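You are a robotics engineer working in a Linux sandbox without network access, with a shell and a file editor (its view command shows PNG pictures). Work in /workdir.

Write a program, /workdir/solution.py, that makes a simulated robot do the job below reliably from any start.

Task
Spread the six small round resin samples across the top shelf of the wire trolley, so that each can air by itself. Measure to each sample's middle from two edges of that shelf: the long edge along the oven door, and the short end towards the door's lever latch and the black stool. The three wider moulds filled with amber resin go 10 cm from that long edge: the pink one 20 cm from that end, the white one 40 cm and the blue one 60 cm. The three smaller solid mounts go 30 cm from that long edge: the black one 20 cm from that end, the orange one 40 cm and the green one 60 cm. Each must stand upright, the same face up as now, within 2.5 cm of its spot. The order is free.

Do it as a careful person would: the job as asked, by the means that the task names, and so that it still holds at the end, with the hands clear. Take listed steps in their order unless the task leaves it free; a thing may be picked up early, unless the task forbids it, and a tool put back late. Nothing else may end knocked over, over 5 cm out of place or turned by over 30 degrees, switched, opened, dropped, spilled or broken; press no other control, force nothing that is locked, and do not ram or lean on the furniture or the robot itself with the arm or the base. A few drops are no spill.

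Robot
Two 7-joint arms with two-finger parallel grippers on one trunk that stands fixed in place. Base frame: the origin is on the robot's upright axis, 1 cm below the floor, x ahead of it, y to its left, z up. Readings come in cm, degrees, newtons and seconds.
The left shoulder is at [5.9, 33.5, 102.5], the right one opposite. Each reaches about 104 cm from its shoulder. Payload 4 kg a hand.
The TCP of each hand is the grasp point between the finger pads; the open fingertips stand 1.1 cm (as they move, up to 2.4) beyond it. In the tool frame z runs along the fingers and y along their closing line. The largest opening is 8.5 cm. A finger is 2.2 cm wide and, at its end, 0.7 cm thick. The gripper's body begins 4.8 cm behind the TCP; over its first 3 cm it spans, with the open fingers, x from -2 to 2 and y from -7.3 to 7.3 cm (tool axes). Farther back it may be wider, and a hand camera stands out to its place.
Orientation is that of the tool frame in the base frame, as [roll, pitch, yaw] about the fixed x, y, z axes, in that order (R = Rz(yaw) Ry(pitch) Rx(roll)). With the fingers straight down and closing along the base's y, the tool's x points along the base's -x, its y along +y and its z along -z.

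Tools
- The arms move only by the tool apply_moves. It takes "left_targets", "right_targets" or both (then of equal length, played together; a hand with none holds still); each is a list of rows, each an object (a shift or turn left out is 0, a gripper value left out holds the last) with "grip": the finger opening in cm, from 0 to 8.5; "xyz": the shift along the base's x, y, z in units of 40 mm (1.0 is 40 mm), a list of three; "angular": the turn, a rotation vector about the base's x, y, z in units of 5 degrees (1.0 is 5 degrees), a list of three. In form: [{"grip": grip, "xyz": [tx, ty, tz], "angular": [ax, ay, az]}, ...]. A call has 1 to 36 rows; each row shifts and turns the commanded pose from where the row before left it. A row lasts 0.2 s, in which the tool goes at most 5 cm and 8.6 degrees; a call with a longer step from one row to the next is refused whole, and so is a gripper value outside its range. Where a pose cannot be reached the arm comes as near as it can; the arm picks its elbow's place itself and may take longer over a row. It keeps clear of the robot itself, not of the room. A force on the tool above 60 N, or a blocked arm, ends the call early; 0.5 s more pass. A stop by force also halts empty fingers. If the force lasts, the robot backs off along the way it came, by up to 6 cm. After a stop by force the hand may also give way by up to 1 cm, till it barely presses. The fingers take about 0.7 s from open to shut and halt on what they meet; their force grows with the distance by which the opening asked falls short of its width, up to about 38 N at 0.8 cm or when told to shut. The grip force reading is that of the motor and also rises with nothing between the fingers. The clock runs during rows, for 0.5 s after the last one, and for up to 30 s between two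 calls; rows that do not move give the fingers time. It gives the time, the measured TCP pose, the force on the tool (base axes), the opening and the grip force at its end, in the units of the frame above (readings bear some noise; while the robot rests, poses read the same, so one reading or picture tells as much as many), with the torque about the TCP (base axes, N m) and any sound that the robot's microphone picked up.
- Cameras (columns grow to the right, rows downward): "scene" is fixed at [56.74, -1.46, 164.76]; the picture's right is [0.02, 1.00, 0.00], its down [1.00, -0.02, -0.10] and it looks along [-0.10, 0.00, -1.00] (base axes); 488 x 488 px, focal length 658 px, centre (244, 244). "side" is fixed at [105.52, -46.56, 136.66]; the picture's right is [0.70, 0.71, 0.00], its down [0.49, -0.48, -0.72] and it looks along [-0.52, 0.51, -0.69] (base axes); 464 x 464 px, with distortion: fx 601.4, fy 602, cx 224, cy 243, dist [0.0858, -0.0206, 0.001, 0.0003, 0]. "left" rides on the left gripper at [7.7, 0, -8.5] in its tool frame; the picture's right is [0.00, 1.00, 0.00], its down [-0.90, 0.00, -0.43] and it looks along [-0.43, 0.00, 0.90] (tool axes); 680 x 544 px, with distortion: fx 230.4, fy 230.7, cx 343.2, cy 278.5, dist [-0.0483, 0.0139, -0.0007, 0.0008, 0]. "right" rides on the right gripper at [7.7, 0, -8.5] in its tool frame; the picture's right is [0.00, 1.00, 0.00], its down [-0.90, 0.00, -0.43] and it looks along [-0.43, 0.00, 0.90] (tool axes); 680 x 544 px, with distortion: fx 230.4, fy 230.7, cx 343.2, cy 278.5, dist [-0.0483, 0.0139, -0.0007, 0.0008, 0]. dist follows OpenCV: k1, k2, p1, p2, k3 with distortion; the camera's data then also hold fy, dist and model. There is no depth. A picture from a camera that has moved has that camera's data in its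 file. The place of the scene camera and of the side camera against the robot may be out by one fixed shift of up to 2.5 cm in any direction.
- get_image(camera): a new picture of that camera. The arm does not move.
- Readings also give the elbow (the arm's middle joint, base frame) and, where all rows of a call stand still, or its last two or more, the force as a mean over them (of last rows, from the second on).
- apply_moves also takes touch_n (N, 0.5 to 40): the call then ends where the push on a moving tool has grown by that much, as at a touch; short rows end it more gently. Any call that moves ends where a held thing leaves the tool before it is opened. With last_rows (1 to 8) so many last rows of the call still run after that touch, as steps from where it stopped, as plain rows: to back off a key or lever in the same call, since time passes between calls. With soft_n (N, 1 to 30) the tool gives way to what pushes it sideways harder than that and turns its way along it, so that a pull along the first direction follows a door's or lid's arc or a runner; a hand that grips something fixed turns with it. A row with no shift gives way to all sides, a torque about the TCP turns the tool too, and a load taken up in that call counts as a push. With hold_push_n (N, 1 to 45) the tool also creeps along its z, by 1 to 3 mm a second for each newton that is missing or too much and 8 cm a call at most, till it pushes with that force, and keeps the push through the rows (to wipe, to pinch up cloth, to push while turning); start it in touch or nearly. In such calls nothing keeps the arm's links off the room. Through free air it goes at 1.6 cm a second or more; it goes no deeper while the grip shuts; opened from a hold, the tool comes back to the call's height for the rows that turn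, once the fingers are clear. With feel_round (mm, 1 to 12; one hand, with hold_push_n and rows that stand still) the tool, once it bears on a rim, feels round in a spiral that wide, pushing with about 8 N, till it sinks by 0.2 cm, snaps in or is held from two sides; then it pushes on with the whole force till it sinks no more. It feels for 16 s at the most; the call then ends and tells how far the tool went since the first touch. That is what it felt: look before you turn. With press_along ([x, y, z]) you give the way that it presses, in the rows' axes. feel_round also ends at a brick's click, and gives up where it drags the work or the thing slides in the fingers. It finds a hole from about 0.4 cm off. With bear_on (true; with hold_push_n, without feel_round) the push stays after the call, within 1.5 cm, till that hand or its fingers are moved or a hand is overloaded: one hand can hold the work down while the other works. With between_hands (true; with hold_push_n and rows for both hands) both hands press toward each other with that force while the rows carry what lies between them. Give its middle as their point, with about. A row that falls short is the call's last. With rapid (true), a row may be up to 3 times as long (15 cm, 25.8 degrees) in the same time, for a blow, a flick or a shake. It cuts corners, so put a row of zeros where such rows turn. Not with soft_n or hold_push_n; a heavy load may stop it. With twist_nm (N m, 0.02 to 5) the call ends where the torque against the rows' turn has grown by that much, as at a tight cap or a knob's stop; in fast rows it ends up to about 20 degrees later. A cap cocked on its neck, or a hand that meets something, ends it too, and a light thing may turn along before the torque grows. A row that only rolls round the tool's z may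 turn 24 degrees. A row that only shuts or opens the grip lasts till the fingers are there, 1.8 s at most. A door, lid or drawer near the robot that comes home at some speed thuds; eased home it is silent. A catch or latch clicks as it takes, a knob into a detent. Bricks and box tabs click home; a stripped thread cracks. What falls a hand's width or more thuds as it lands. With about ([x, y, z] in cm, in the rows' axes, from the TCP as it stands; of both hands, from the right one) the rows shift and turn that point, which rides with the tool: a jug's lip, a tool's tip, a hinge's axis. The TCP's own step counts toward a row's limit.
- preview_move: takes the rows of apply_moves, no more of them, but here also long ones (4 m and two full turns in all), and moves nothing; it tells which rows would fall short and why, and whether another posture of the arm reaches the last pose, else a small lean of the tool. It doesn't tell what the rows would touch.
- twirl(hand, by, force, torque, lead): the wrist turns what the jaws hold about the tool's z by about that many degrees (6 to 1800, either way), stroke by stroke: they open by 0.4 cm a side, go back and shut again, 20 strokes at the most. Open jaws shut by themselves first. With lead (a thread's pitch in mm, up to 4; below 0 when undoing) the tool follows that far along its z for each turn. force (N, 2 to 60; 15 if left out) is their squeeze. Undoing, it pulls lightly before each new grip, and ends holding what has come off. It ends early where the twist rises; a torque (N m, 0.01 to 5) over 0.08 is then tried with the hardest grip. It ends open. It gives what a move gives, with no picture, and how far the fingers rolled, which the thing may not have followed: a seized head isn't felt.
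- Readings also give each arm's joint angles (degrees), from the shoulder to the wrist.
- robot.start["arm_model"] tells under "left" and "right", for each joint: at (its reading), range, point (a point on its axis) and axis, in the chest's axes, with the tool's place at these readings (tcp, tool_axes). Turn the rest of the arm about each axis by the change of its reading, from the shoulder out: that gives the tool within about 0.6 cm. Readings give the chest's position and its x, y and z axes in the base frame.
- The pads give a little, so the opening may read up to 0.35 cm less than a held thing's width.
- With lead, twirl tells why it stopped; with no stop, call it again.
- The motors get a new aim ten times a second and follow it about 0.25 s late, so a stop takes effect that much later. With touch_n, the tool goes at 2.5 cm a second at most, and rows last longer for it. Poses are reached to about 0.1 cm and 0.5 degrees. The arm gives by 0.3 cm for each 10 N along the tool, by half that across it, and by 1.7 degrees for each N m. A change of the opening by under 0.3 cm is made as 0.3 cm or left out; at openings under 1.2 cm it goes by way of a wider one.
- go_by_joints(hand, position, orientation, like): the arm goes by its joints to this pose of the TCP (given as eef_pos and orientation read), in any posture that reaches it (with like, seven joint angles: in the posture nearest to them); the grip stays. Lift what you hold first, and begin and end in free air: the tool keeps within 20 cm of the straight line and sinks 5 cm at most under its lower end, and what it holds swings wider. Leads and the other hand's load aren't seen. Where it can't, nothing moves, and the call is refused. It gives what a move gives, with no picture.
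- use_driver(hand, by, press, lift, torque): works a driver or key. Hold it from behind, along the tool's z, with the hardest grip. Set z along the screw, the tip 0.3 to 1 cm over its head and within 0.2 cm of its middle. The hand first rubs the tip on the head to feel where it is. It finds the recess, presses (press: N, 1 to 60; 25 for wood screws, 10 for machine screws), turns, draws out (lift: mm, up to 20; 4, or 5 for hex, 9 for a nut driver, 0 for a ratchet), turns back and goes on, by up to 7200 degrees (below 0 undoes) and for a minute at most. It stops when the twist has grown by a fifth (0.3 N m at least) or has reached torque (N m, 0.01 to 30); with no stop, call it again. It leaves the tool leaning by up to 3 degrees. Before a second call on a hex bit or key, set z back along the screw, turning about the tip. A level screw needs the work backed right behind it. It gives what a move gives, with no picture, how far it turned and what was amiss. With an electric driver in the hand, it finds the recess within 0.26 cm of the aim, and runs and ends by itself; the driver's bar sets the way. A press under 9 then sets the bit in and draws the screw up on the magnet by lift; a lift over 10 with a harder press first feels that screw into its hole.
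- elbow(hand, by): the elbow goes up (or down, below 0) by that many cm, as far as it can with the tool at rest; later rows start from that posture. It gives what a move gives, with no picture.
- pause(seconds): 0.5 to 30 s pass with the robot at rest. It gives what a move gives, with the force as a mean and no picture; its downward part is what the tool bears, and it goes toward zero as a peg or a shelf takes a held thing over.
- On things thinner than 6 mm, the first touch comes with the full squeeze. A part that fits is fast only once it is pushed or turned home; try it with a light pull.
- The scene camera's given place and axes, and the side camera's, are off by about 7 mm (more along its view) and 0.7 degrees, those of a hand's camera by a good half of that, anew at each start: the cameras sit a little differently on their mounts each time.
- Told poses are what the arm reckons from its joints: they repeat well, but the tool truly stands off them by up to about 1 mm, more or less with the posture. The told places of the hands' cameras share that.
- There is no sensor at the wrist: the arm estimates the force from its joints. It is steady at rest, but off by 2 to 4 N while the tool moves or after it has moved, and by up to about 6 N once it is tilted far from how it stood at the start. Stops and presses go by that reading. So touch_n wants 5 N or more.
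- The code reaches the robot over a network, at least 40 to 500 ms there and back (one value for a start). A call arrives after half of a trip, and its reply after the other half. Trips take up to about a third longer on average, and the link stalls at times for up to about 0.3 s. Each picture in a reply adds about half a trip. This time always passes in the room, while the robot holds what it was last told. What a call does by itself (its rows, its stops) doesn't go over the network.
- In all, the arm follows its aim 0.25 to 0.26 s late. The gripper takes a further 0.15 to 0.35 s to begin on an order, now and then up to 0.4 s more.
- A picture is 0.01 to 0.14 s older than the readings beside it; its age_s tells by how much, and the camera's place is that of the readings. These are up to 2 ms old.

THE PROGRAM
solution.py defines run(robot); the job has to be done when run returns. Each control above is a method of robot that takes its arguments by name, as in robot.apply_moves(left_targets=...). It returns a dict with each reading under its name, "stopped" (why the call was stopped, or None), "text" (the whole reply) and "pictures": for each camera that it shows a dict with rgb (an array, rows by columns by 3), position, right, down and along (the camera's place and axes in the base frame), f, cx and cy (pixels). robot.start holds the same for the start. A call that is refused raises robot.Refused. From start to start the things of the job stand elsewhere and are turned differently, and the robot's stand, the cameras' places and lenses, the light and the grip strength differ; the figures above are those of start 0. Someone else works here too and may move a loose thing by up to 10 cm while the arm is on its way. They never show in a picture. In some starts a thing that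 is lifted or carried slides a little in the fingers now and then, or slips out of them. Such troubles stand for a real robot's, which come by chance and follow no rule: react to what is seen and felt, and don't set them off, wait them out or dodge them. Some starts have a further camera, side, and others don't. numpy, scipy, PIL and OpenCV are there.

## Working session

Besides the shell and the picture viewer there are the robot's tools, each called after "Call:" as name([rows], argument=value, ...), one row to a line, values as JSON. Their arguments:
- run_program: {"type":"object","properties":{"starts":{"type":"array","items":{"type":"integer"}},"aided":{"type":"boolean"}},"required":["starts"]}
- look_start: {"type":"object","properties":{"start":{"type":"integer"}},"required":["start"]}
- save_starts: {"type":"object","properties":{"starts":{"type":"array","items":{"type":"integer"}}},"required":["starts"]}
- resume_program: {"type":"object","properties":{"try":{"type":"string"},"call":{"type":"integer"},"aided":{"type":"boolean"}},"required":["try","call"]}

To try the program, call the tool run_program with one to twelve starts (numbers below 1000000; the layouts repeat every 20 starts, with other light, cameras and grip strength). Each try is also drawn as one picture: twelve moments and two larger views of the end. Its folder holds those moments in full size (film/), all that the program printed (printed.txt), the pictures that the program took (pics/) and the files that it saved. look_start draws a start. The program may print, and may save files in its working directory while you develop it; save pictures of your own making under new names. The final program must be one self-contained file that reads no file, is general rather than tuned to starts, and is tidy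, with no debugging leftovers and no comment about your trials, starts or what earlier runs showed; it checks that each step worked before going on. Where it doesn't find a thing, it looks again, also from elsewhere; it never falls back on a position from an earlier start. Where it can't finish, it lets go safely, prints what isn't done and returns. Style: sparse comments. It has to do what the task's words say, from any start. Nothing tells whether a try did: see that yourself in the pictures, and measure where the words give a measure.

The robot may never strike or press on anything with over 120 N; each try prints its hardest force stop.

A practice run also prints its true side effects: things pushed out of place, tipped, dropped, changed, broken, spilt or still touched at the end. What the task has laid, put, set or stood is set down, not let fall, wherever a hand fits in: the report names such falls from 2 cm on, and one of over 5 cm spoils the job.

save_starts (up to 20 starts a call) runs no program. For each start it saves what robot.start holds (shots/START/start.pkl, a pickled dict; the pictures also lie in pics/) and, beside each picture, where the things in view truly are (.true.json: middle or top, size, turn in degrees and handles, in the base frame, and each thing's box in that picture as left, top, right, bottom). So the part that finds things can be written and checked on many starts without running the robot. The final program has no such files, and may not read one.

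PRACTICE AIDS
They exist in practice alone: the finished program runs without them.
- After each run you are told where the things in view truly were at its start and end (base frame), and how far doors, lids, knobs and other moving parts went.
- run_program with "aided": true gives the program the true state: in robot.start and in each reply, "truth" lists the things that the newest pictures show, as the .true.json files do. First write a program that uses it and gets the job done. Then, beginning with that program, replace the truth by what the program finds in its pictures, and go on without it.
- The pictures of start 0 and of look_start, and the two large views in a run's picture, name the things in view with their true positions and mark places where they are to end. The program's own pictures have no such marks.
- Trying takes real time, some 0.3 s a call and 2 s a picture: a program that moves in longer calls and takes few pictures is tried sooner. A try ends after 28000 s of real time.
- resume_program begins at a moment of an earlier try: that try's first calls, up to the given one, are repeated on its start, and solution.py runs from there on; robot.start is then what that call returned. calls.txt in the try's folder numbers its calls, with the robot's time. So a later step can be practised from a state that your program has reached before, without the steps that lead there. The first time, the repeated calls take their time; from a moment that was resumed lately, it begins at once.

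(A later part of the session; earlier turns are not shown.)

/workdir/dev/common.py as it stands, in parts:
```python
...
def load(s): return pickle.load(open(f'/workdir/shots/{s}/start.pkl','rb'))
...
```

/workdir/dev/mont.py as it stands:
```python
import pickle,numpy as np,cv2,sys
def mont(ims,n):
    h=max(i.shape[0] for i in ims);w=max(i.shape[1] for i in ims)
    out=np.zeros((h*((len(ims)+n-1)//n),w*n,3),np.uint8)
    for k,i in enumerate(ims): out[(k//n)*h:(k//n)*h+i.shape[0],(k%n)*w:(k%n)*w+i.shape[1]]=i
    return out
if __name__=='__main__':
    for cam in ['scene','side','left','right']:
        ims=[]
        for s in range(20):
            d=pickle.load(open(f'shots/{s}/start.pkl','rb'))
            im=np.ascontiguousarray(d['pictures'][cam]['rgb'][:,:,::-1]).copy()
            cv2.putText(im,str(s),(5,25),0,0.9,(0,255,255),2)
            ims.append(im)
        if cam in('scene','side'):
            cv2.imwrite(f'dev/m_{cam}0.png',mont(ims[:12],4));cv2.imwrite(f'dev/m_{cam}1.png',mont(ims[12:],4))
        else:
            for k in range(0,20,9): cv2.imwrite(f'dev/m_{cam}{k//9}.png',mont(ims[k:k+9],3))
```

Call:
run_program(starts=[0,2,14,11,16,7], aided=true)

```text
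start 0: the program ran to its end; ended at 76 s after 58 calls; force stops 0; side effects: none; picture: runs/003_start0/film.png
truly, at the start (base frame, cm): filled resin mould middle [69.1, 3.6, 60.8], turned 4.0 degrees; wire trolley top shelf top [59.2, -7.9, 59.5], turned 0.0 degrees; filled resin mould middle [49.1, 3.5, 60.8], turned 4.0 degrees; filled resin mould middle [69.2, -16.4, 60.8], turned 4.0 degrees; resin mount middle [59.1, 2.1, 60.4], turned 4.0 degrees; resin mount middle [59.2, -10.9, 60.4], turned 4.0 degrees; resin mount middle [59.2, -19.9, 60.4], turned 4.0 degrees; flash drive middle [59.4, -38.9, 59.9], turned 4.0 degrees
truly, at the end (base frame, cm): filled resin mould middle [69.1, 3.6, 60.8], turned 4.0 degrees; wire trolley top shelf top [59.2, -7.9, 59.5], turned 0.0 degrees; filled resin mould middle [49.1, 3.5, 60.8], turned 4.0 degrees; filled resin mould middle [69.2, -16.4, 60.8], turned 4.0 degrees; resin mount middle [59.1, 2.1, 60.4], turned 4.0 degrees; resin mount middle [59.2, -10.9, 60.4], turned 4.0 degrees; resin mount middle [59.2, -19.9, 60.4], turned 4.0 degrees; flash drive middle [59.4, -38.9, 59.9], turned 4.0 degrees
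truly, parts that move: bake oven door latch turns from 0 (shut) to 90 (open) degrees: 0 at the start, 0 to 0 on the way, 0 at the end
4, 69.1, -30.8, 66.4, 36.5, 53.5, 138.1] [43.81, 22.61, 117.8] 34.4 None
left aim [59.2  2.1 62.5] err 0.10 0.3 wd 62.5 [17.2, 75.3, -29.2, 64.1, 38.2, 49.7, 138.3] [45.0, 21.5, 113.4] 36.0 None
left aim [59.2  2.1 68.5] err 0.08 0.3 wd 61.9 [16.3, 69.3, -31.0, 66.2, 36.6, 53.8, 138.3] [43.79, 22.6, 117.71] 37.7 None
left aim [59.1  2.1 89.5] err 0.12 0.1 wd 64.4 [15.1, 53.7, -36.9, 58.3, 29.9, 76.3, 143.4] [38.68, 24.9, 127.68] 40.0 None
left aim [45.  48.  93.5] err 0.17 0.3 wd 47.1 [-46.8, 26.2, -36.1, 100.4, 17.4, 59.0, 159.6] [17.99, 46.79, 140.4] 44.1 None
right aim [ 55.2 -27.9  89.5] err 0.11 0.4 wd 52.8 [-19.0, 40.7, -42.4, 88.5, 30.0, 62.5, 135.6] [31.4, -42.49, 134.7] 46.7 None
right aim [ 54.2 -29.9  75.5] err 0.13 0.2 wd 48.6 [-6.6, 46.9, -16.2, 98.7, 20.0, 37.2, 69.2] [36.3, -37.1, 131.32] 50.0 None
right aim [ 54.2 -25.9  73.5] err 0.19 0.5 wd 48.4 [-24.2, 55.4, -32.5, 98.6, 12.1, 32.2, 83.8] [37.21, -47.71, 126.71] 51.8 None
right aim [ 59.2 -25.9  73.5] err 0.10 0.2 wd 41.8 [27.7, 48.5, 20.9, 113.5, 57.3, -4.6, 93.6] [34.31, -18.79, 130.21] 55.5 None
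right aim [ 69.2 -16.4  68.5] err 0.14 0.6 wd 65.6 [2.7, 74.3, -33.0, 53.2, 36.8, 61.6, 142.2] [46.41, -31.72, 114.2] 58.0 None
right aim [ 69.2 -16.4  62.5] err 0.15 0.3 wd 66.2 [3.2, 79.5, -31.7, 52.2, 38.2, 56.4, 142.3] [47.3, -31.29, 110.5] 59.5 None
right aim [ 69.2 -16.4  68.5] err 0.11 0.3 wd 65.6 [2.3, 73.7, -32.9, 54.8, 36.9, 59.9, 142.2] [46.31, -31.99, 114.61] 60.9 None
right aim [ 59.2 -10.9  68.5] err 0.08 0.5 wd 58.0 [6.6, 65.9, -31.9, 76.5, 40.1, 48.9, 132.8] [44.1, -29.29, 119.91] 62.4 None
right aim [ 59.2 -10.9  62.5] err 0.07 0.3 wd 58.6 [7.6, 72.2, -29.6, 74.7, 42.4, 44.4, 132.3] [45.68, -28.31, 115.69] 64.1 None
right aim [ 59.2 -10.9  68.5] err 0.07 0.3 wd 58.0 [5.9, 66.0, -32.3, 77.0, 40.4, 48.4, 133.4] [44.1, -29.69, 119.91] 65.8 None
right aim [ 59.2 -19.9  68.5] err 0.06 0.4 wd 55.1 [-3.0, 63.1, -30.2, 84.1, 40.2, 43.6, 131.3] [43.3, -35.61, 121.81] 67.1 None
right aim [ 59.2 -19.9  62.5] err 0.18 0.5 wd 55.7 [-1.0, 69.5, -27.3, 81.5, 42.6, 39.9, 129.8] [45.3, -34.3, 117.52] 68.5 None
right aim [ 59.2 -19.9  68.5] err 0.12 0.3 wd 55.1 [-3.0, 63.3, -30.4, 83.9, 40.3, 44.0, 130.9] [43.4, -35.61, 121.71] 70.0 None
right aim [ 59.1 -20.   89.5] err 0.02 0.1 wd 57.8 [-7.4, 46.0, -40.3, 76.8, 30.0, 67.8, 138.6] [35.69, -37.51, 132.0] 72.4 None
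right aim [ 45.  -48.   93.5] err 0.10 0.3 wd 47.1 [-50.7, 27.6, -42.2, 100.8, 21.1, 59.5, 155.9] [17.59, -48.19, 139.99] 75.3 None

start 2: the program ran to its end; ended at 78 s after 58 calls; force stops 0; side effects: none; picture: runs/003_start2/film.png
truly, at the start (base frame, cm): filled resin mould middle [83.7, 14.0, 58.8], turned 2.0 degrees; wire trolley top shelf top [73.5, 2.7, 57.5], turned -1.0 degrees; filled resin mould middle [63.7, 14.3, 58.8], turned 2.0 degrees; filled resin mould middle [83.4, -6.0, 58.8], turned 2.0 degrees; resin mount middle [73.7, 12.7, 58.4], turned 2.0 degrees; resin mount middle [73.5, -0.3, 58.4], turned 2.0 degrees; resin mount middle [73.3, -9.3, 58.4], turned 2.0 degrees; flash drive middle [73.0, -28.3, 58.0], turned 2.0 degrees
truly, at the end (base frame, cm): filled resin mould middle [83.7, 14.0, 58.8], turned 2.0 degrees; wire trolley top shelf top [73.5, 2.7, 57.5], turned -1.0 degrees; filled resin mould middle [63.7, 14.3, 58.8], turned 2.0 degrees; filled resin mould middle [83.4, -6.0, 58.8], turned 2.0 degrees; resin mount middle [73.7, 12.7, 58.4], turned 2.0 degrees; resin mount middle [73.5, -0.3, 58.4], turned 2.0 degrees; resin mount middle [73.3, -9.3, 58.4], turned 2.0 degrees
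truly, parts that move: bake oven door turns from 0 (shut) to 100 (open) degrees: 0 at the start, 0 to 0 on the way, 0 at the end; bake oven door latch turns from 0 (shut) to 90 (open) degrees: 0 at the start, 0 to 0 on the way, 0 at the end
.7 66.5] err 0.12 0.6 wd 65.8 [6.7, 75.9, -32.1, 54.0, 46.1, 51.0, 134.8] [46.49, 28.89, 113.09] 32.3 None
left aim [73.4 12.7 60.5] err 0.10 0.3 wd 66.6 [7.5, 82.3, -31.0, 50.3, 46.8, 47.9, 135.8] [47.4, 28.21, 108.41] 33.9 None
left aim [73.4 12.7 66.5] err 0.05 0.4 wd 65.8 [6.4, 76.3, -32.4, 53.1, 45.0, 51.7, 136.1] [46.62, 29.09, 112.82] 35.6 None
left aim [68.4 12.7 87.5] err 0.03 0.0 wd 63.0 [3.5, 54.4, -37.7, 62.7, 38.4, 64.9, 136.1] [40.0, 31.6, 127.3] 38.0 None
left aim [45.  48.  91.5] err 0.06 0.5 wd 46.2 [-52.4, 30.2, -45.0, 102.7, 24.6, 57.1, 152.8] [18.12, 49.89, 139.1] 41.7 None
right aim [ 69.2 -17.2  87.5] err 0.12 0.1 wd 67.2 [4.4, 58.0, -27.4, 48.6, 23.6, 77.6, 149.3] [41.5, -30.9, 125.01] 45.5 None
right aim [ 68.1 -19.2  73.5] err 0.18 0.1 wd 63.9 [9.5, 62.9, -7.0, 60.9, 7.5, 56.4, 72.1] [42.99, -27.3, 121.72] 49.1 None
right aim [ 68.2 -15.2  71.5] err 0.07 0.1 wd 62.6 [-2.4, 66.8, -20.6, 63.8, -1.2, 48.4, 84.2] [44.51, -35.2, 119.2] 51.4 None
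right aim [ 73.2 -15.3  71.5] err 0.23 0.1 wd 57.6 [14.5, 61.0, -8.0, 77.9, 43.5, 23.5, 120.6] [41.72, -24.31, 123.0] 56.0 None
right aim [82.7 -6.  66.4] err 0.15 0.1 wd 69.9 [18.4, 81.8, -17.3, 37.2, 37.7, 42.4, 138.1] [45.71, -20.39, 108.6] 57.9 None
right aim [82.7 -6.  60.4] err 0.09 0.2 wd 70.9 [18.9, 88.4, -16.5, 32.8, 38.1, 39.5, 137.9] [45.99, -19.91, 103.79] 59.4 None
right aim [82.7 -6.  66.4] err 0.14 0.3 wd 69.9 [18.5, 81.7, -16.9, 37.5, 37.8, 42.3, 137.9] [45.59, -20.28, 108.71] 61.0 None
right aim [72.9 -0.4 66.4] err 0.09 0.5 wd 65.3 [22.6, 73.7, -16.5, 56.3, 39.2, 36.8, 132.1] [43.42, -18.01, 114.5] 62.5 None
right aim [72.9 -0.4 60.4] err 0.09 0.2 wd 66.2 [23.0, 80.3, -15.9, 52.3, 40.0, 34.5, 132.3] [44.4, -17.29, 109.69] 64.2 None
right aim [72.9 -0.4 66.4] err 0.02 0.2 wd 65.3 [22.1, 74.0, -17.5, 55.6, 39.3, 37.8, 133.2] [43.61, -18.31, 114.19] 65.7 None
right aim [73.  -9.3 66.5] err 0.01 0.3 wd 66.6 [12.5, 75.2, -23.2, 51.2, 33.7, 49.5, 142.0] [45.79, -24.79, 113.5] 67.4 None
right aim [73.  -9.3 60.5] err 0.06 0.5 wd 67.3 [13.6, 81.1, -21.6, 48.6, 35.0, 45.8, 141.0] [46.51, -23.78, 109.21] 69.0 None
right aim [73.  -9.3 66.5] err 0.11 0.5 wd 66.6 [12.6, 75.3, -23.2, 50.9, 33.6, 50.2, 141.6] [45.8, -24.72, 113.38] 70.3 None
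right aim [67.9 -9.3 87.5] err 0.13 0.1 wd 63.7 [10.7, 53.3, -27.8, 60.4, 29.6, 63.5, 140.9] [39.1, -27.4, 127.9] 72.8 None
right aim [ 45.  -48.   91.5] err 0.13 0.2 wd 46.2 [-41.8, 26.5, -29.3, 102.5, 15.5, 55.1, 161.3] [19.41, -45.8, 140.3] 77.4 None

start 14: the program ran to its end; ended at 80 s after 58 calls; force stops 0; side effects: none; picture: runs/003_start14/film.png
truly, at the start (base frame, cm): filled resin mould middle [53.8, 16.1, 60.6], turned 5.0 degrees; wire trolley top shelf top [44.2, 4.3, 59.3], turned 2.0 degrees; filled resin mould middle [33.8, 15.5, 60.6], turned 5.0 degrees; filled resin mould middle [54.4, -3.9, 60.6], turned 5.0 degrees; resin mount middle [43.9, 14.3, 60.2], turned 5.0 degrees; resin mount middle [44.2, 1.3, 60.2], turned 5.0 degrees; resin mount middle [44.5, -7.6, 60.2], turned 5.0 degrees; flash drive middle [45.1, -26.6, 59.7], turned 5.0 degrees; bake oven door latch middle [103.3, -10.6, 85.9], turned to 0.0 degrees (shut 0.0, open 90.0)
truly, at the end (base frame, cm): filled resin mould middle [53.8, 16.1, 60.6], turned 5.0 degrees; wire trolley top shelf top [44.2, 4.3, 59.3], turned 2.0 degrees; filled resin mould middle [33.8, 15.5, 60.6], turned 5.0 degrees; filled resin mould middle [54.4, -3.9, 60.6], turned 5.0 degrees; resin mount middle [43.9, 14.3, 60.2], turned 5.0 degrees; resin mount middle [44.2, 1.3, 60.2], turned 5.0 degrees; resin mount middle [44.5, -7.6, 60.2], turned 5.0 degrees; flash drive middle [45.1, -26.6, 59.7], turned 5.0 degrees
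truly, parts that move: bake oven door latch turns from 0 (shut) to 90 (open) degrees: 0 at the start, 0 to 0 on the way, 0 at the end
.10 0.3 wd 42.7 [6.0, 55.9, -29.9, 110.8, 56.8, 29.3, 110.2] [40.49, 30.02, 126.4] 34.7 None
left aim [43.9 14.3 62.3] err 0.09 0.3 wd 43.5 [10.4, 62.7, -22.8, 108.5, 62.7, 22.9, 104.4] [42.8, 26.79, 121.99] 36.5 None
left aim [43.9 14.3 68.3] err 0.13 0.3 wd 42.7 [5.9, 56.0, -30.2, 110.5, 56.6, 30.1, 110.0] [40.6, 30.1, 126.31] 38.3 None
left aim [43.8 14.4 89.3] err 0.07 0.1 wd 46.1 [-8.1, 36.3, -52.5, 103.1, 33.7, 58.0, 128.7] [30.09, 37.18, 136.72] 40.7 None
left aim [45.  48.  93.3] err 0.13 0.2 wd 47.1 [-54.2, 30.0, -48.3, 100.4, 25.0, 61.0, 152.4] [17.49, 50.2, 139.21] 44.0 None
right aim [ 40.9 -15.8  89.3] err 0.06 0.5 wd 43.1 [-6.9, 30.3, -47.4, 109.3, 28.4, 52.9, 132.4] [26.58, -36.21, 139.09] 47.5 None
right aim [ 40.  -17.9  75.3] err 0.05 0.3 wd 37.7 [16.7, 38.7, -10.0, 121.0, 17.6, 21.5, 51.1] [31.29, -26.0, 135.41] 51.4 None
right aim [ 39.8 -13.9  73.3] err 0.07 0.3 wd 35.5 [-7.3, 48.2, -29.8, 124.1, 15.7, 8.2, 63.9] [36.81, -37.6, 130.79] 53.2 None
right aim [ 44.8 -13.7  73.3] err 0.12 0.4 wd 31.7 [62.0, 50.2, 39.5, 132.9, 42.4, -24.5, 103.9] [21.9, -4.51, 129.1] 57.4 None
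right aim [54.5 -3.8 68.3] err 0.09 0.3 wd 57.0 [14.1, 65.8, -32.7, 78.9, 41.8, 47.9, 131.3] [43.2, -24.29, 120.11] 60.1 None
right aim [54.5 -3.8 62.3] err 0.09 0.2 wd 57.7 [15.5, 71.5, -29.9, 77.6, 44.5, 42.8, 129.7] [44.49, -23.0, 116.08] 61.7 None
right aim [54.5 -3.8 68.3] err 0.14 0.2 wd 57.0 [13.7, 65.5, -32.9, 79.8, 42.2, 47.1, 131.1] [43.18, -24.59, 120.2] 63.4 None
right aim [44.3  1.3 68.3] err 0.05 0.4 wd 51.9 [23.1, 61.7, -32.2, 91.4, 46.5, 41.0, 124.1] [40.21, -19.09, 122.71] 65.0 None
right aim [44.3  1.3 62.3] err 0.04 0.6 wd 52.6 [24.4, 68.4, -29.3, 89.3, 49.4, 36.3, 122.8] [41.8, -17.52, 118.3] 66.8 None
right aim [44.3  1.3 68.3] err 0.07 0.3 wd 51.9 [22.6, 61.7, -32.7, 91.8, 46.7, 40.7, 124.0] [40.3, -19.39, 122.81] 68.7 None
right aim [44.6 -7.7 68.3] err 0.03 0.3 wd 46.6 [14.7, 57.3, -28.6, 103.0, 48.7, 32.4, 118.8] [40.29, -24.6, 125.41] 70.0 None
right aim [44.6 -7.7 62.3] err 0.13 0.2 wd 47.4 [17.4, 64.3, -23.8, 100.8, 52.8, 27.0, 115.9] [42.3, -22.3, 121.0] 71.6 None
right aim [44.6 -7.7 68.3] err 0.10 0.3 wd 46.6 [15.2, 57.3, -28.3, 102.5, 47.4, 33.2, 119.9] [40.12, -24.3, 125.51] 73.4 None
right aim [44.6 -7.6 89.3] err 0.01 0.0 wd 49.9 [5.0, 38.1, -45.5, 95.4, 30.8, 60.0, 133.3] [31.58, -31.51, 135.9] 75.7 None
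right aim [ 45.  -48.   93.3] err 0.13 0.1 wd 47.1 [-48.8, 27.1, -39.2, 100.8, 19.5, 59.0, 157.5] [17.89, -47.6, 140.09] 79.5 None

start 11: the program ran to its end; ended at 73 s after 58 calls; force stops 0; side effects: none; picture: runs/003_start11/film.png
truly, at the start (base frame, cm): filled resin mould middle [66.2, 36.1, 58.8], turned 5.0 degrees; wire trolley top shelf top [56.5, 24.3, 57.5], turned 2.0 degrees; filled resin mould middle [46.2, 35.5, 58.8], turned 5.0 degrees; filled resin mould middle [66.8, 16.1, 58.8], turned 5.0 degrees; resin mount middle [56.3, 34.3, 58.4], turned 5.0 degrees; resin mount middle [56.6, 21.3, 58.4], turned 5.0 degrees; resin mount middle [56.9, 12.3, 58.4], turned 5.0 degrees; flash drive middle [57.4, -6.7, 58.0], turned 5.0 degrees
truly, at the end (base frame, cm): filled resin mould middle [66.2, 36.1, 58.8], turned 5.0 degrees; wire trolley top shelf top [56.5, 24.3, 57.5], turned 2.0 degrees; filled resin mould middle [46.2, 35.5, 58.8], turned 5.0 degrees; filled resin mould middle [66.8, 16.1, 58.8], turned 5.0 degrees; resin mount middle [56.3, 34.3, 58.4], turned 5.0 degrees; resin mount middle [56.6, 21.3, 58.4], turned 5.0 degrees; resin mount middle [56.9, 12.3, 58.4], turned 5.0 degrees
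truly, parts that move: bake oven door turns from 0 (shut) to 100 (open) degrees: 0 at the start, 0 to 0 on the way, 0 at the end
 [56.2 34.3 66.5] err 0.10 0.1 wd 50.5 [38.7, 98.5, 93.5, 96.5, -98.2, 94.5, -143.7] [39.19, 8.01, 95.6] 28.6 None
left aim [56.2 34.3 60.5] err 0.04 0.2 wd 51.4 [38.7, 103.6, 89.2, 94.1, -103.5, 90.4, -145.4] [38.48, 8.4, 91.99] 30.0 None
left aim [56.2 34.3 66.5] err 0.15 0.2 wd 50.5 [38.7, 98.5, 93.7, 96.3, -98.2, 94.6, -144.0] [39.1, 7.98, 95.7] 31.4 None
left aim [56.3 34.2 87.5] err 0.15 0.2 wd 52.8 [38.7, 73.5, 100.4, 91.7, -73.2, 99.4, -145.0] [38.41, 8.71, 113.8] 33.5 None
left aim [45.  48.  91.5] err 0.06 0.2 wd 46.2 [26.4, 65.4, 104.5, 104.9, -62.3, 96.7, -121.6] [41.09, 17.11, 119.41] 35.6 None
right aim [53.2  4.2 87.5] err 0.14 0.5 wd 62.6 [27.9, 50.5, -22.6, 63.8, 18.7, 69.4, 148.5] [34.81, -18.41, 129.5] 40.3 None
right aim [52.3  2.1 73.5] err 0.08 0.2 wd 58.5 [39.2, 56.2, 3.8, 76.5, -4.1, 47.4, 57.7] [33.5, -11.32, 125.79] 44.5 None
right aim [52.1  6.1 71.5] err 0.10 0.4 wd 54.9 [23.7, 58.0, -13.6, 85.1, -12.7, 28.3, 72.6] [38.81, -19.19, 124.9] 46.3 None
right aim [57.1  6.3 71.5] err 0.21 0.5 wd 52.8 [43.7, 56.5, 1.8, 90.0, 40.4, 14.2, 117.4] [31.8, -9.11, 125.71] 50.8 None
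right aim [66.3 16.  66.4] err 0.10 0.1 wd 68.6 [37.1, 78.2, -15.4, 43.8, 32.1, 43.1, 140.4] [39.19, -8.59, 111.21] 53.0 None
right aim [66.3 16.  60.4] err 0.07 0.1 wd 69.5 [37.8, 84.8, -14.7, 39.6, 32.7, 40.6, 140.0] [39.38, -7.82, 106.51] 54.5 None
right aim [66.3 16.  66.4] err 0.13 0.1 wd 68.6 [37.0, 78.1, -15.6, 44.1, 32.5, 43.1, 140.2] [39.2, -8.71, 111.38] 56.3 None
right aim [56.4 21.2 66.5] err 0.04 0.3 wd 69.6 [42.5, 79.2, -21.3, 39.9, 29.8, 55.0, 146.6] [36.79, -5.48, 110.61] 57.8 None
right aim [56.4 21.2 60.5] err 0.09 0.3 wd 70.3 [43.0, 85.6, -21.1, 35.8, 30.0, 52.5, 147.2] [37.09, -4.79, 105.9] 59.5 None
right aim [56.4 21.2 66.5] err 0.13 0.2 wd 69.6 [42.5, 79.4, -21.4, 39.6, 29.8, 55.3, 146.7] [36.89, -5.51, 110.48] 61.0 None
right aim [56.9 12.3 66.5] err 0.12 0.4 wd 68.7 [34.5, 78.0, -23.7, 42.6, 26.0, 63.3, 149.5] [40.2, -10.19, 111.51] 62.4 None
right aim [56.9 12.3 60.5] err 0.10 0.3 wd 69.4 [35.2, 84.1, -22.9, 39.7, 26.9, 59.6, 149.7] [40.5, -9.39, 107.08] 64.0 None
right aim [56.9 12.3 66.5] err 0.10 0.3 wd 68.7 [34.3, 77.8, -23.8, 43.1, 26.3, 62.9, 149.8] [40.31, -10.38, 111.61] 65.6 None
right aim [56.9 12.2 87.5] err 0.13 0.2 wd 70.4 [34.7, 63.5, -26.5, 35.4, 23.6, 84.1, 152.3] [37.21, -12.1, 121.51] 67.8 None
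right aim [ 45.  -48.   91.5] err 0.11 0.5 wd 46.2 [-35.4, 24.8, -19.2, 102.5, 9.3, 54.6, 167.4] [19.91, -43.6, 140.8] 72.8 None

start 16: the program ran to its end; ended at 74 s after 58 calls; force stops 0; side effects: none; picture: runs/003_start16/film.png
truly, at the start (base frame, cm): filled resin mould middle [74.8, 6.3, 59.4], turned -6.0 degrees; wire trolley top shelf top [63.0, -3.4, 58.1], turned -9.0 degrees; filled resin mould middle [55.0, 9.6, 59.4], turned -6.0 degrees; filled resin mould middle [71.5, -13.4, 59.4], turned -6.0 degrees; resin mount middle [64.7, 6.4, 59.0], turned -6.0 degrees; resin mount middle [62.5, -6.4, 59.0], turned -6.0 degrees; resin mount middle [61.1, -15.3, 59.0], turned -6.0 degrees; flash drive middle [57.9, -34.0, 58.6], turned -6.0 degrees; bake oven door latch middle [92.2, -26.8, 84.8], turned to 0.0 degrees (shut 0.0, open 90.0)
truly, at the end (base frame, cm): filled resin mould middle [74.8, 6.3, 59.4], turned -6.0 degrees; wire trolley top shelf top [63.0, -3.4, 58.1], turned -9.0 degrees; filled resin mould middle [55.0, 9.6, 59.4], turned -6.0 degrees; filled resin mould middle [71.5, -13.4, 59.4], turned -6.0 degrees; resin mount middle [64.7, 6.4, 59.0], turned -6.0 degrees; resin mount middle [62.5, -6.4, 59.0], turned -6.0 degrees; resin mount middle [61.1, -15.3, 59.0], turned -6.0 degrees; flash drive middle [57.9, -34.0, 58.6], turned -6.0 degrees
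truly, parts that move: bake oven door latch turns from 0 (shut) to 90 (open) degrees: 0 at the start, 0 to 0 on the way, 0 at the end; bake oven door turns from 0 (shut) to 100 (open) degrees: 0 at the start, 0 to 0 on the way, 0 at the end
06 0.6 wd 64.7 [8.0, 76.5, -43.0, 57.9, 49.2, 60.9, 135.8] [46.49, 27.98, 112.69] 30.5 None
left aim [64.6  6.5 61.1] err 0.12 0.4 wd 65.4 [9.6, 82.6, -40.9, 54.3, 50.1, 58.0, 136.0] [47.21, 26.8, 108.3] 32.2 None
left aim [64.6  6.5 67.1] err 0.07 0.3 wd 64.7 [8.6, 76.6, -42.3, 56.8, 48.0, 61.9, 136.1] [46.49, 27.59, 112.61] 33.8 None
left aim [59.6  6.5 88.1] err 0.08 0.2 wd 62.4 [5.5, 56.1, -49.5, 64.5, 40.6, 75.8, 134.1] [40.6, 30.51, 126.4] 36.0 None
left aim [45.  48.  92.1] err 0.19 0.5 wd 46.5 [-58.2, 33.4, -55.4, 102.0, 30.6, 60.9, 146.9] [17.31, 52.7, 137.9] 39.7 None
right aim [ 55.9 -22.5  88.1] err 0.11 0.2 wd 53.8 [-15.0, 45.7, -48.2, 86.4, 36.4, 64.3, 131.9] [34.59, -41.39, 132.2] 42.7 None
right aim [ 54.6 -24.3  74.1] err 0.12 0.2 wd 49.6 [-1.3, 49.9, -18.0, 96.0, 22.8, 37.8, 52.2] [38.1, -34.28, 129.7] 46.5 None
right aim [ 55.2 -20.4  72.1] err 0.04 0.2 wd 47.8 [-18.0, 57.1, -33.0, 99.6, 17.6, 25.6, 64.6] [39.2, -44.5, 125.6] 48.0 None
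right aim [ 60.2 -21.2  72.1] err 0.03 0.1 wd 43.6 [33.2, 51.7, 22.7, 110.0, 70.4, -6.1, 79.2] [34.1, -15.3, 128.39] 52.5 None
right aim [ 71.5 -13.4  67.1] err 0.05 0.2 wd 68.8 [5.1, 81.1, -41.9, 41.6, 45.3, 68.1, 143.3] [47.39, -29.98, 109.41] 56.2 None
right aim [ 71.5 -13.4  61.1] err 0.15 0.1 wd 69.5 [6.1, 86.8, -40.4, 38.5, 45.8, 64.5, 144.3] [47.8, -29.19, 105.21] 57.7 None
right aim [ 71.5 -13.4  67.1] err 0.17 0.5 wd 68.8 [5.2, 81.1, -41.1, 41.5, 44.3, 67.9, 144.2] [47.4, -29.9, 109.41] 59.8 None
right aim [62.5 -6.4 67.1] err 0.01 0.1 wd 63.0 [8.3, 74.6, -41.3, 62.8, 48.4, 58.6, 133.7] [46.11, -27.9, 114.11] 61.2 None
right aim [62.5 -6.4 61.1] err 0.09 0.2 wd 63.7 [9.3, 80.3, -39.2, 60.6, 49.9, 54.4, 133.6] [47.01, -26.9, 110.0] 62.7 None
right aim [62.5 -6.4 67.1] err 0.02 0.2 wd 63.0 [8.3, 74.5, -40.9, 62.8, 47.7, 58.3, 134.0] [46.11, -27.81, 114.1] 64.2 None
right aim [ 61.1 -15.3  67.1] err 0.06 0.6 wd 58.3 [-1.5, 70.0, -39.3, 76.1, 50.1, 51.2, 128.1] [45.41, -34.7, 117.21] 65.5 None
right aim [ 61.1 -15.3  61.1] err 0.08 0.3 wd 59.1 [0.1, 76.1, -36.6, 73.1, 51.8, 47.8, 127.4] [46.8, -33.61, 112.89] 66.8 None
right aim [ 61.1 -15.3  67.1] err 0.08 0.2 wd 58.3 [-1.3, 70.1, -39.1, 75.6, 49.2, 51.7, 128.3] [45.41, -34.62, 117.21] 68.2 None
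right aim [ 61.  -15.3  88.1] err 0.09 0.0 wd 60.5 [-3.8, 53.1, -47.4, 69.6, 38.1, 72.8, 135.7] [39.2, -36.01, 128.09] 70.4 None
right aim [ 45.  -48.   92.1] err 0.15 0.5 wd 46.5 [-57.2, 32.8, -53.3, 102.0, 29.6, 60.1, 148.2] [17.4, -52.22, 138.1] 73.7 None

start 7: the program ran to its end; ended at 79 s after 58 calls; force stops 0; side effects: none; picture: runs/003_start7/film.png
truly, at the start (base frame, cm): filled resin mould middle [73.2, 6.0, 60.2], turned 6.0 degrees; wire trolley top shelf top [63.7, -5.9, 58.9], turned 2.0 degrees; filled resin mould middle [53.2, 5.2, 60.2], turned 6.0 degrees; filled resin mould middle [74.0, -14.0, 60.2], turned 6.0 degrees; resin mount middle [63.3, 4.1, 59.8], turned 6.0 degrees; resin mount middle [63.8, -8.9, 59.8], turned 6.0 degrees; resin mount middle [64.2, -17.9, 59.8], turned 6.0 degrees; flash drive middle [65.0, -36.8, 59.4], turned 6.0 degrees
truly, at the end (base frame, cm): filled resin mould middle [73.4, 5.9, 60.2], turned 6.0 degrees; wire trolley top shelf top [63.9, -6.0, 58.9], turned 2.0 degrees; filled resin mould middle [54.8, 5.9, 60.2], turned 9.0 degrees; filled resin mould middle [74.2, -14.1, 60.2], turned 6.0 degrees; resin mount middle [63.5, 4.0, 59.8], turned 6.0 degrees; resin mount middle [64.0, -9.0, 59.8], turned 6.0 degrees; resin mount middle [64.4, -18.0, 59.8], turned 6.0 degrees; flash drive middle [65.1, -37.0, 59.4], turned 6.0 degrees
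truly, parts that move: bake oven door latch turns from 0 (shut) to 90 (open) degrees: 0 at the start, 0 to 0 on the way, 0 at the end; bake oven door turns from 0 (shut) to 100 (open) degrees: 0 at the start, 0 to 0 on the way, 0 at the end
 0.2 wd 64.6 [14.3, 72.9, -31.5, 57.6, 36.0, 57.8, 141.7] [45.0, 23.71, 115.1] 35.9 None
left aim [63.4  4.1 61.9] err 0.17 0.3 wd 65.2 [15.1, 78.5, -30.0, 55.6, 37.1, 54.1, 141.2] [45.91, 22.91, 111.21] 38.2 None
left aim [63.4  4.1 67.9] err 0.03 0.4 wd 64.6 [14.3, 72.9, -31.5, 57.5, 35.9, 58.2, 141.9] [44.99, 23.71, 115.22] 39.5 None
left aim [58.4  4.1 88.9] err 0.07 0.2 wd 62.7 [12.5, 51.9, -37.0, 63.9, 29.7, 72.9, 140.5] [38.19, 26.5, 128.7] 42.6 None
left aim [45.  48.  92.9] err 0.07 0.4 wd 46.9 [-47.0, 26.6, -36.4, 101.2, 17.9, 58.1, 158.6] [18.1, 46.99, 140.31] 46.4 None
right aim [ 60.4 -26.   88.9] err 0.02 0.2 wd 57.7 [-16.3, 48.9, -46.7, 76.7, 35.9, 69.6, 135.1] [35.9, -42.5, 130.51] 49.4 None
right aim [ 59.5 -28.1  74.9] err 0.08 0.4 wd 54.0 [-7.4, 53.3, -22.4, 86.5, 25.9, 45.4, 66.6] [39.19, -37.91, 127.81] 52.6 None
right aim [ 59.3 -24.1  72.9] err 0.14 0.1 wd 53.8 [-21.7, 61.4, -36.3, 86.3, 17.8, 40.6, 80.1] [39.91, -47.21, 123.01] 54.1 None
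right aim [ 64.3 -23.9  72.9] err 0.16 0.3 wd 47.1 [9.6, 51.3, -6.6, 101.9, 76.5, 15.1, 83.9] [38.39, -28.09, 128.8] 57.6 None
right aim [ 73.7 -14.   67.9] err 0.13 0.3 wd 65.7 [3.7, 76.2, -37.7, 53.5, 50.8, 54.6, 133.8] [46.7, -31.01, 112.88] 60.5 None
right aim [ 73.7 -14.   61.9] err 0.11 0.4 wd 66.3 [4.4, 81.6, -35.9, 52.0, 52.1, 49.7, 133.1] [47.5, -30.5, 109.01] 61.9 None
right aim [ 73.7 -14.   67.9] err 0.02 0.2 wd 65.7 [3.9, 76.0, -37.1, 53.6, 50.1, 54.3, 134.0] [46.69, -30.89, 113.0] 63.4 None
right aim [63.8 -8.9 67.9] err 0.10 0.3 wd 63.0 [5.9, 74.1, -41.3, 62.1, 47.6, 59.5, 134.2] [46.2, -29.62, 114.4] 65.7 None
right aim [63.8 -8.9 61.9] err 0.06 0.3 wd 63.6 [6.8, 79.5, -39.2, 60.6, 49.5, 55.0, 134.3] [47.1, -28.8, 110.5] 67.0 None
right aim [63.8 -8.9 67.9] err 0.06 0.3 wd 63.0 [5.8, 73.5, -40.7, 63.2, 47.3, 58.3, 133.9] [46.1, -29.6, 114.81] 68.4 None
right aim [ 64.1 -17.9  67.9] err 0.05 0.4 wd 60.4 [-3.6, 70.9, -39.1, 70.0, 46.5, 54.5, 132.3] [45.5, -36.2, 116.62] 69.9 None
right aim [ 64.1 -17.9  61.9] err 0.08 0.5 wd 61.0 [-2.3, 77.1, -37.6, 67.5, 50.1, 51.4, 130.8] [46.9, -35.3, 112.21] 71.4 None
right aim [ 64.1 -17.9  67.9] err 0.08 0.2 wd 60.4 [-3.7, 71.1, -39.8, 70.1, 47.6, 55.0, 131.6] [45.58, -36.3, 116.5] 72.9 None
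right aim [ 59.1 -17.9  88.9] err 0.12 0.1 wd 58.1 [-8.2, 49.7, -48.2, 75.8, 37.0, 70.5, 133.3] [37.39, -38.3, 130.0] 75.4 None
right aim [ 45.  -48.   92.9] err 0.08 0.4 wd 46.9 [-57.1, 31.9, -53.6, 101.3, 28.9, 61.4, 148.2] [17.19, -51.7, 138.51] 78.5 None
```

```bash
cd /workdir; head -22 runs/003_start7/printed.txt; echo; head -12 runs/003_start11/printed.txt; cd dev; python3 -c "
from common import *
for s in range(20):
    d=load(s);print(s,d['left_joint angles'],d['left_elbow'],d['right_joint angles'],d['right_elbow'])
from mont import mont
L,T=pickle.load(open('../runs/003_start7/log.pkl','rb'))
ims=[]
for tag,h,p,st in L:
    if h=='left':
        print(tag,st['left_force'])
        im=p['rgb'][:,:,::-1].copy();cv2.putText(im,tag,(5,25),0,.9,(0,255,255),2);ims.append(im)
cv2.imwrite('t.png',mont(ims[:9],3))
"
```

```text
left aim [50.5 20.  88.9] err 0.05 0.1 wd 49.7 [-8.5, 36.2, -38.4, 95.8, 25.7, 57.1, 140.9] [30.19, 37.31, 136.69] 1.2 None
left aim [45.  48.  92.9] err 0.09 0.2 wd 46.9 [-46.5, 26.4, -35.6, 101.3, 17.7, 58.0, 159.4] [18.2, 46.79, 140.32] 4.1 None
right aim [ 53.6 -25.8  88.9] err 0.05 0.1 wd 51.3 [-22.0, 43.2, -52.1, 91.8, 37.1, 63.6, 140.4] [32.1, -44.4, 133.51] 5.2 None
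right aim [ 45.  -48.   92.9] err 0.12 0.2 wd 46.9 [-56.4, 32.0, -52.5, 100.8, 28.4, 61.7, 149.0] [17.39, -51.7, 138.4] 7.8 None
left aim [59.  13.9 88.9] err 0.14 0.5 wd 59.2 [1.6, 47.5, -35.9, 72.8, 27.7, 68.6, 141.2] [36.79, 32.81, 131.2] 12.1 None
left aim [57.9 15.9 74.9] err 0.08 0.6 wd 55.0 [12.9, 52.3, -9.8, 84.4, 11.9, 44.3, 60.7] [38.51, 26.11, 128.3] 16.6 None
left aim [58.1 11.9 72.9] err 0.06 0.0 wd 53.0 [-3.6, 57.6, -25.9, 88.7, 4.0, 32.1, 74.5] [41.31, 35.8, 125.2] 18.3 None
left aim [63.1 12.1 72.9] err 0.05 0.5 wd 49.0 [24.5, 52.2, -1.0, 98.0, 56.3, 12.8, 101.9] [36.51, 19.69, 128.29] 23.0 None
left aim [53.3  5.2 67.9] err 0.11 0.4 wd 55.3 [13.8, 63.9, -30.2, 84.0, 41.3, 43.3, 130.3] [42.71, 24.61, 121.29] 24.9 None
left aim [53.3  5.2 61.9] err 0.83 1.1 wd 56.0 [15.6, 69.3, -27.0, 81.8, 43.9, 39.7, 128.4] [44.0, 22.99, 117.6] 26.3 None
left aim [53.3  5.2 67.9] err 0.83 0.9 wd 55.3 [14.1, 64.6, -29.7, 83.3, 39.6, 43.1, 131.6] [42.9, 24.4, 120.8] 27.7 None
left aim [73.   6.  67.9] err 0.17 0.4 wd 67.7 [13.9, 76.6, -29.1, 46.4, 38.8, 54.8, 141.8] [45.79, 23.81, 112.5] 30.5 None
left aim [73.   6.  61.9] err 0.10 0.2 wd 68.3 [14.9, 82.2, -27.4, 44.7, 39.9, 50.5, 140.4] [46.4, 22.9, 108.49] 32.2 None
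left aim [73.   6.  67.9] err 0.16 0.2 wd 67.7 [14.1, 76.4, -28.5, 47.1, 38.7, 54.3, 140.9] [45.79, 23.7, 112.6] 33.7 None
left aim [63.4  4.1 67.9] err 0.14 0.2 wd 64.6 [14.3, 72.9, -31.5, 57.6, 36.0, 57.8, 141.7] [45.0, 23.71, 115.1] 35.9 None
left aim [63.4  4.1 61.9] err 0.17 0.3 wd 65.2 [15.1, 78.5, -30.0, 55.6, 37.1, 54.1, 141.2] [45.91, 22.91, 111.21] 38.2 None
left aim [63.4  4.1 67.9] err 0.03 0.4 wd 64.6 [14.3, 72.9, -31.5, 57.5, 35.9, 58.2, 141.9] [44.99, 23.71, 115.22] 39.5 None
left aim [58.4  4.1 88.9] err 0.07 0.2 wd 62.7 [12.5, 51.9, -37.0, 63.9, 29.7, 72.9, 140.5] [38.19, 26.5, 128.7] 42.6 None
left aim [45.  48.  92.9] err 0.07 0.4 wd 46.9 [-47.0, 26.6, -36.4, 101.2, 17.9, 58.1, 158.6] [18.1, 46.99, 140.31] 46.4 None
right aim [ 60.4 -26.   88.9] err 0.02 0.2 wd 57.7 [-16.3, 48.9, -46.7, 76.7, 35.9, 69.6, 135.1] [35.9, -42.5, 130.51] 49.4 None
right aim [ 59.5 -28.1  74.9] err 0.08 0.4 wd 54.0 [-7.4, 53.3, -22.4, 86.5, 25.9, 45.4, 66.6] [39.19, -37.91, 127.81] 52.6 None
right aim [ 59.3 -24.1  72.9] err 0.14 0.1 wd 53.8 [-21.7, 61.4, -36.3, 86.3, 17.8, 40.6, 80.1] [39.91, -47.21, 123.01] 54.1 None

left aim [42.8 49.7 87.5] err 0.03 0.0 wd 43.3 [-4.1, 26.8, 28.4, 110.0, -17.1, 47.3, -138.5] [25.21, 35.02, 139.89] 1.4 None
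left aim [45.  48.  91.5] err 0.07 0.3 wd 46.2 [5.3, 25.5, 36.9, 104.6, -18.3, 55.6, -165.7] [24.42, 32.01, 140.3] 2.9 None
right aim [45.8  4.6 87.5] err 0.05 0.0 wd 57.4 [41.1, 41.1, -4.0, 79.3, 3.0, 59.7, 134.4] [27.21, -15.3, 134.2] 4.0 None
right aim [ 45.  -48.   91.5] err 0.03 0.2 wd 46.2 [-30.4, 23.8, -12.5, 103.2, 6.0, 53.5, 170.4] [20.31, -42.01, 140.99] 8.3 None
left aim [51.8 44.1 87.5] err 0.08 0.4 wd 49.8 [17.1, 39.8, 49.9, 96.9, -34.1, 60.1, -169.2] [32.3, 25.69, 134.5] 9.9 None
left aim [50.7 46.1 73.5] err 4.49 19.0 wd 46.6 [25.8, 91.7, 106.5, 103.6, -88.0, 106.4, -175.3] [44.39, 15.89, 100.59] 12.8 None
left aim [50.9 42.1 71.5] err 7.11 27.4 wd 48.6 [25.7, 93.3, 108.1, 103.7, -89.2, 108.5, -175.4] [44.39, 16.11, 99.48] 14.1 None
left aim [55.9 42.3 71.5] err 0.05 0.3 wd 38.8 [42.7, 104.2, 100.4, 120.0, -114.6, 87.7, -137.4] [36.7, 6.4, 91.59] 16.7 None
left aim [46.1 35.4 66.5] err 0.13 0.1 wd 40.6 [43.5, 99.8, 92.0, 116.7, -97.8, 96.2, -130.1] [36.78, 5.39, 94.7] 18.7 None
left aim [46.1 35.4 60.5] err 0.12 0.1 wd 41.7 [43.9, 105.9, 86.2, 114.5, -105.9, 93.3, -132.1] [35.79, 5.87, 90.39] 20.1 None
left aim [46.1 35.4 66.5] err 0.07 0.2 wd 40.6 [43.3, 100.1, 92.4, 116.9, -98.2, 96.6, -129.9] [36.91, 5.49, 94.51] 21.5 None
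left aim [66.1 36.1 66.5] err 0.01 0.3 wd 60.5 [28.1, 96.7, 94.4, 72.2, -97.7, 92.1, -158.6] [43.41, 14.41, 96.9] 23.7 None
0 [-8.6, 42.5, -36.3, 78.8, 25.7, 67.0, 149.6] [33.81, 37.9, 133.69] [-18.0, 39.3, -43.7, 105.1, 34.8, 49.9, 137.4] [30.8, -41.82, 135.32]
1 [14.8, 51.7, 49.9, 84.4, -42.0, 63.7, -136.6] [38.39, 25.2, 128.21] [34.3, 40.7, -8.6, 87.5, 7.1, 52.4, 134.8] [28.89, -18.0, 134.51]
2 [-16.8, 44.7, -45.0, 84.1, 33.3, 65.1, 145.9] [33.79, 42.19, 132.69] [5.2, 44.7, -27.9, 92.2, 25.6, 49.5, 136.9] [35.31, -30.9, 132.6]
3 [-11.5, 56.4, -42.6, 76.0, 39.4, 62.4, 143.8] [40.0, 40.61, 126.08] [1.6, 46.1, -28.4, 97.2, 29.5, 44.2, 135.9] [36.1, -32.79, 131.92]
4 [14.2, 58.2, 54.1, 74.3, -47.0, 70.3, -138.3] [41.11, 24.9, 124.19] [32.9, 40.4, -7.6, 91.6, 6.6, 48.4, 136.9] [29.21, -18.69, 134.6]
5 [-14.1, 39.9, -36.3, 84.4, 25.0, 63.8, 153.0] [31.81, 40.1, 134.99] [6.5, 46.4, -27.7, 91.2, 26.5, 49.1, 135.4] [36.12, -30.19, 131.7]
6 [21.8, 46.5, 41.3, 84.4, -33.0, 61.6, -153.4] [34.9, 22.18, 131.11] [6.3, 46.2, -32.6, 71.4, 24.7, 69.2, 140.6] [36.02, -30.39, 131.8]
7 [-5.9, 41.7, -34.3, 99.8, 30.1, 48.0, 137.4] [33.5, 36.5, 134.11] [-21.4, 44.7, -50.9, 93.2, 38.6, 61.1, 139.2] [32.99, -44.41, 132.71]
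8 [11.5, 46.1, 39.2, 95.5, -35.6, 51.4, -138.0] [36.1, 27.59, 131.3] [13.9, 45.0, -22.7, 84.1, 19.5, 54.7, 138.0] [34.89, -26.4, 132.41]
9 [18.1, 55.5, 52.5, 78.8, -45.1, 67.5, -140.7] [39.5, 22.89, 125.91] [-0.5, 43.8, -29.1, 98.5, 28.3, 45.1, 137.8] [34.88, -33.9, 133.09]
10 [-14.0, 41.7, -44.3, 86.4, 30.9, 64.7, 143.5] [32.59, 40.4, 134.2] [-27.7, 36.7, -52.5, 106.7, 35.7, 54.6, 138.8] [27.59, -45.19, 136.5]
11 [-4.1, 26.9, 28.4, 110.1, -17.2, 47.1, -138.4] [25.21, 35.02, 139.89] [41.3, 42.5, -3.6, 80.5, 2.9, 57.1, 134.5] [27.69, -14.7, 133.5]
12 [16.0, 53.9, 50.3, 76.0, -41.8, 69.1, -142.8] [39.21, 24.28, 126.9] [-2.2, 51.1, -37.8, 74.7, 31.9, 64.6, 141.4] [38.5, -34.89, 129.2]
13 [18.1, 40.2, 38.4, 85.9, -26.7, 63.2, -154.1] [32.31, 25.1, 134.39] [0.9, 40.5, -36.3, 87.5, 26.2, 60.6, 136.3] [33.02, -33.18, 134.7]
14 [-23.9, 45.2, -55.2, 86.4, 38.7, 68.9, 142.5] [32.68, 45.7, 132.52] [-7.0, 47.0, -39.6, 77.2, 30.5, 66.5, 144.4] [36.2, -37.41, 131.49]
15 [4.1, 41.5, 40.8, 82.7, -28.3, 66.2, -139.0] [34.19, 31.71, 133.71] [29.1, 41.0, -11.1, 94.5, 10.2, 45.4, 135.2] [30.3, -20.09, 134.28]
16 [-23.7, 47.9, -55.7, 86.3, 41.3, 68.0, 141.1] [33.91, 46.21, 131.1] [-18.8, 50.3, -49.0, 83.2, 40.0, 64.8, 142.7] [36.1, -44.0, 129.7]
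17 [14.7, 54.7, 49.7, 79.3, -43.1, 65.7, -139.3] [39.69, 25.01, 126.39] [11.0, 45.4, -25.3, 86.5, 22.3, 53.1, 136.8] [35.29, -27.89, 132.22]
18 [-25.9, 49.7, -53.0, 80.0, 40.4, 70.1, 149.2] [34.2, 47.59, 130.1] [-8.5, 39.7, -35.1, 101.5, 29.5, 48.2, 139.5] [32.22, -37.6, 135.11]
19 [-9.3, 45.0, -43.0, 80.2, 31.5, 67.1, 142.4] [34.9, 38.4, 132.61] [-19.3, 38.4, -44.8, 105.2, 34.3, 50.9, 138.1] [30.1, -42.2, 135.7]
start [0.0, 0.0, 0.0]
park [0.3, -1.3, 0.7]
survey [1.4, -2.3, -1.4]
turn [1.1, -1.0, 0.6]
turnback [1.6, -0.5, -0.8]
tilt [-0.6, -1.7, -0.3]
white7.5 [1.1, -1.2, 0.4]
white1.5 [-0.9, 3.9, 11.8]
pink7.5 [-0.4, -0.2, -0.3]
pink1.5 [-0.6, -2.4, 0.9]
black7.5 [0.8, -2.4, -0.5]
black1.5 [-0.1, -1.6, 0.6]
park [0.0, -1.2, -1.3]
```

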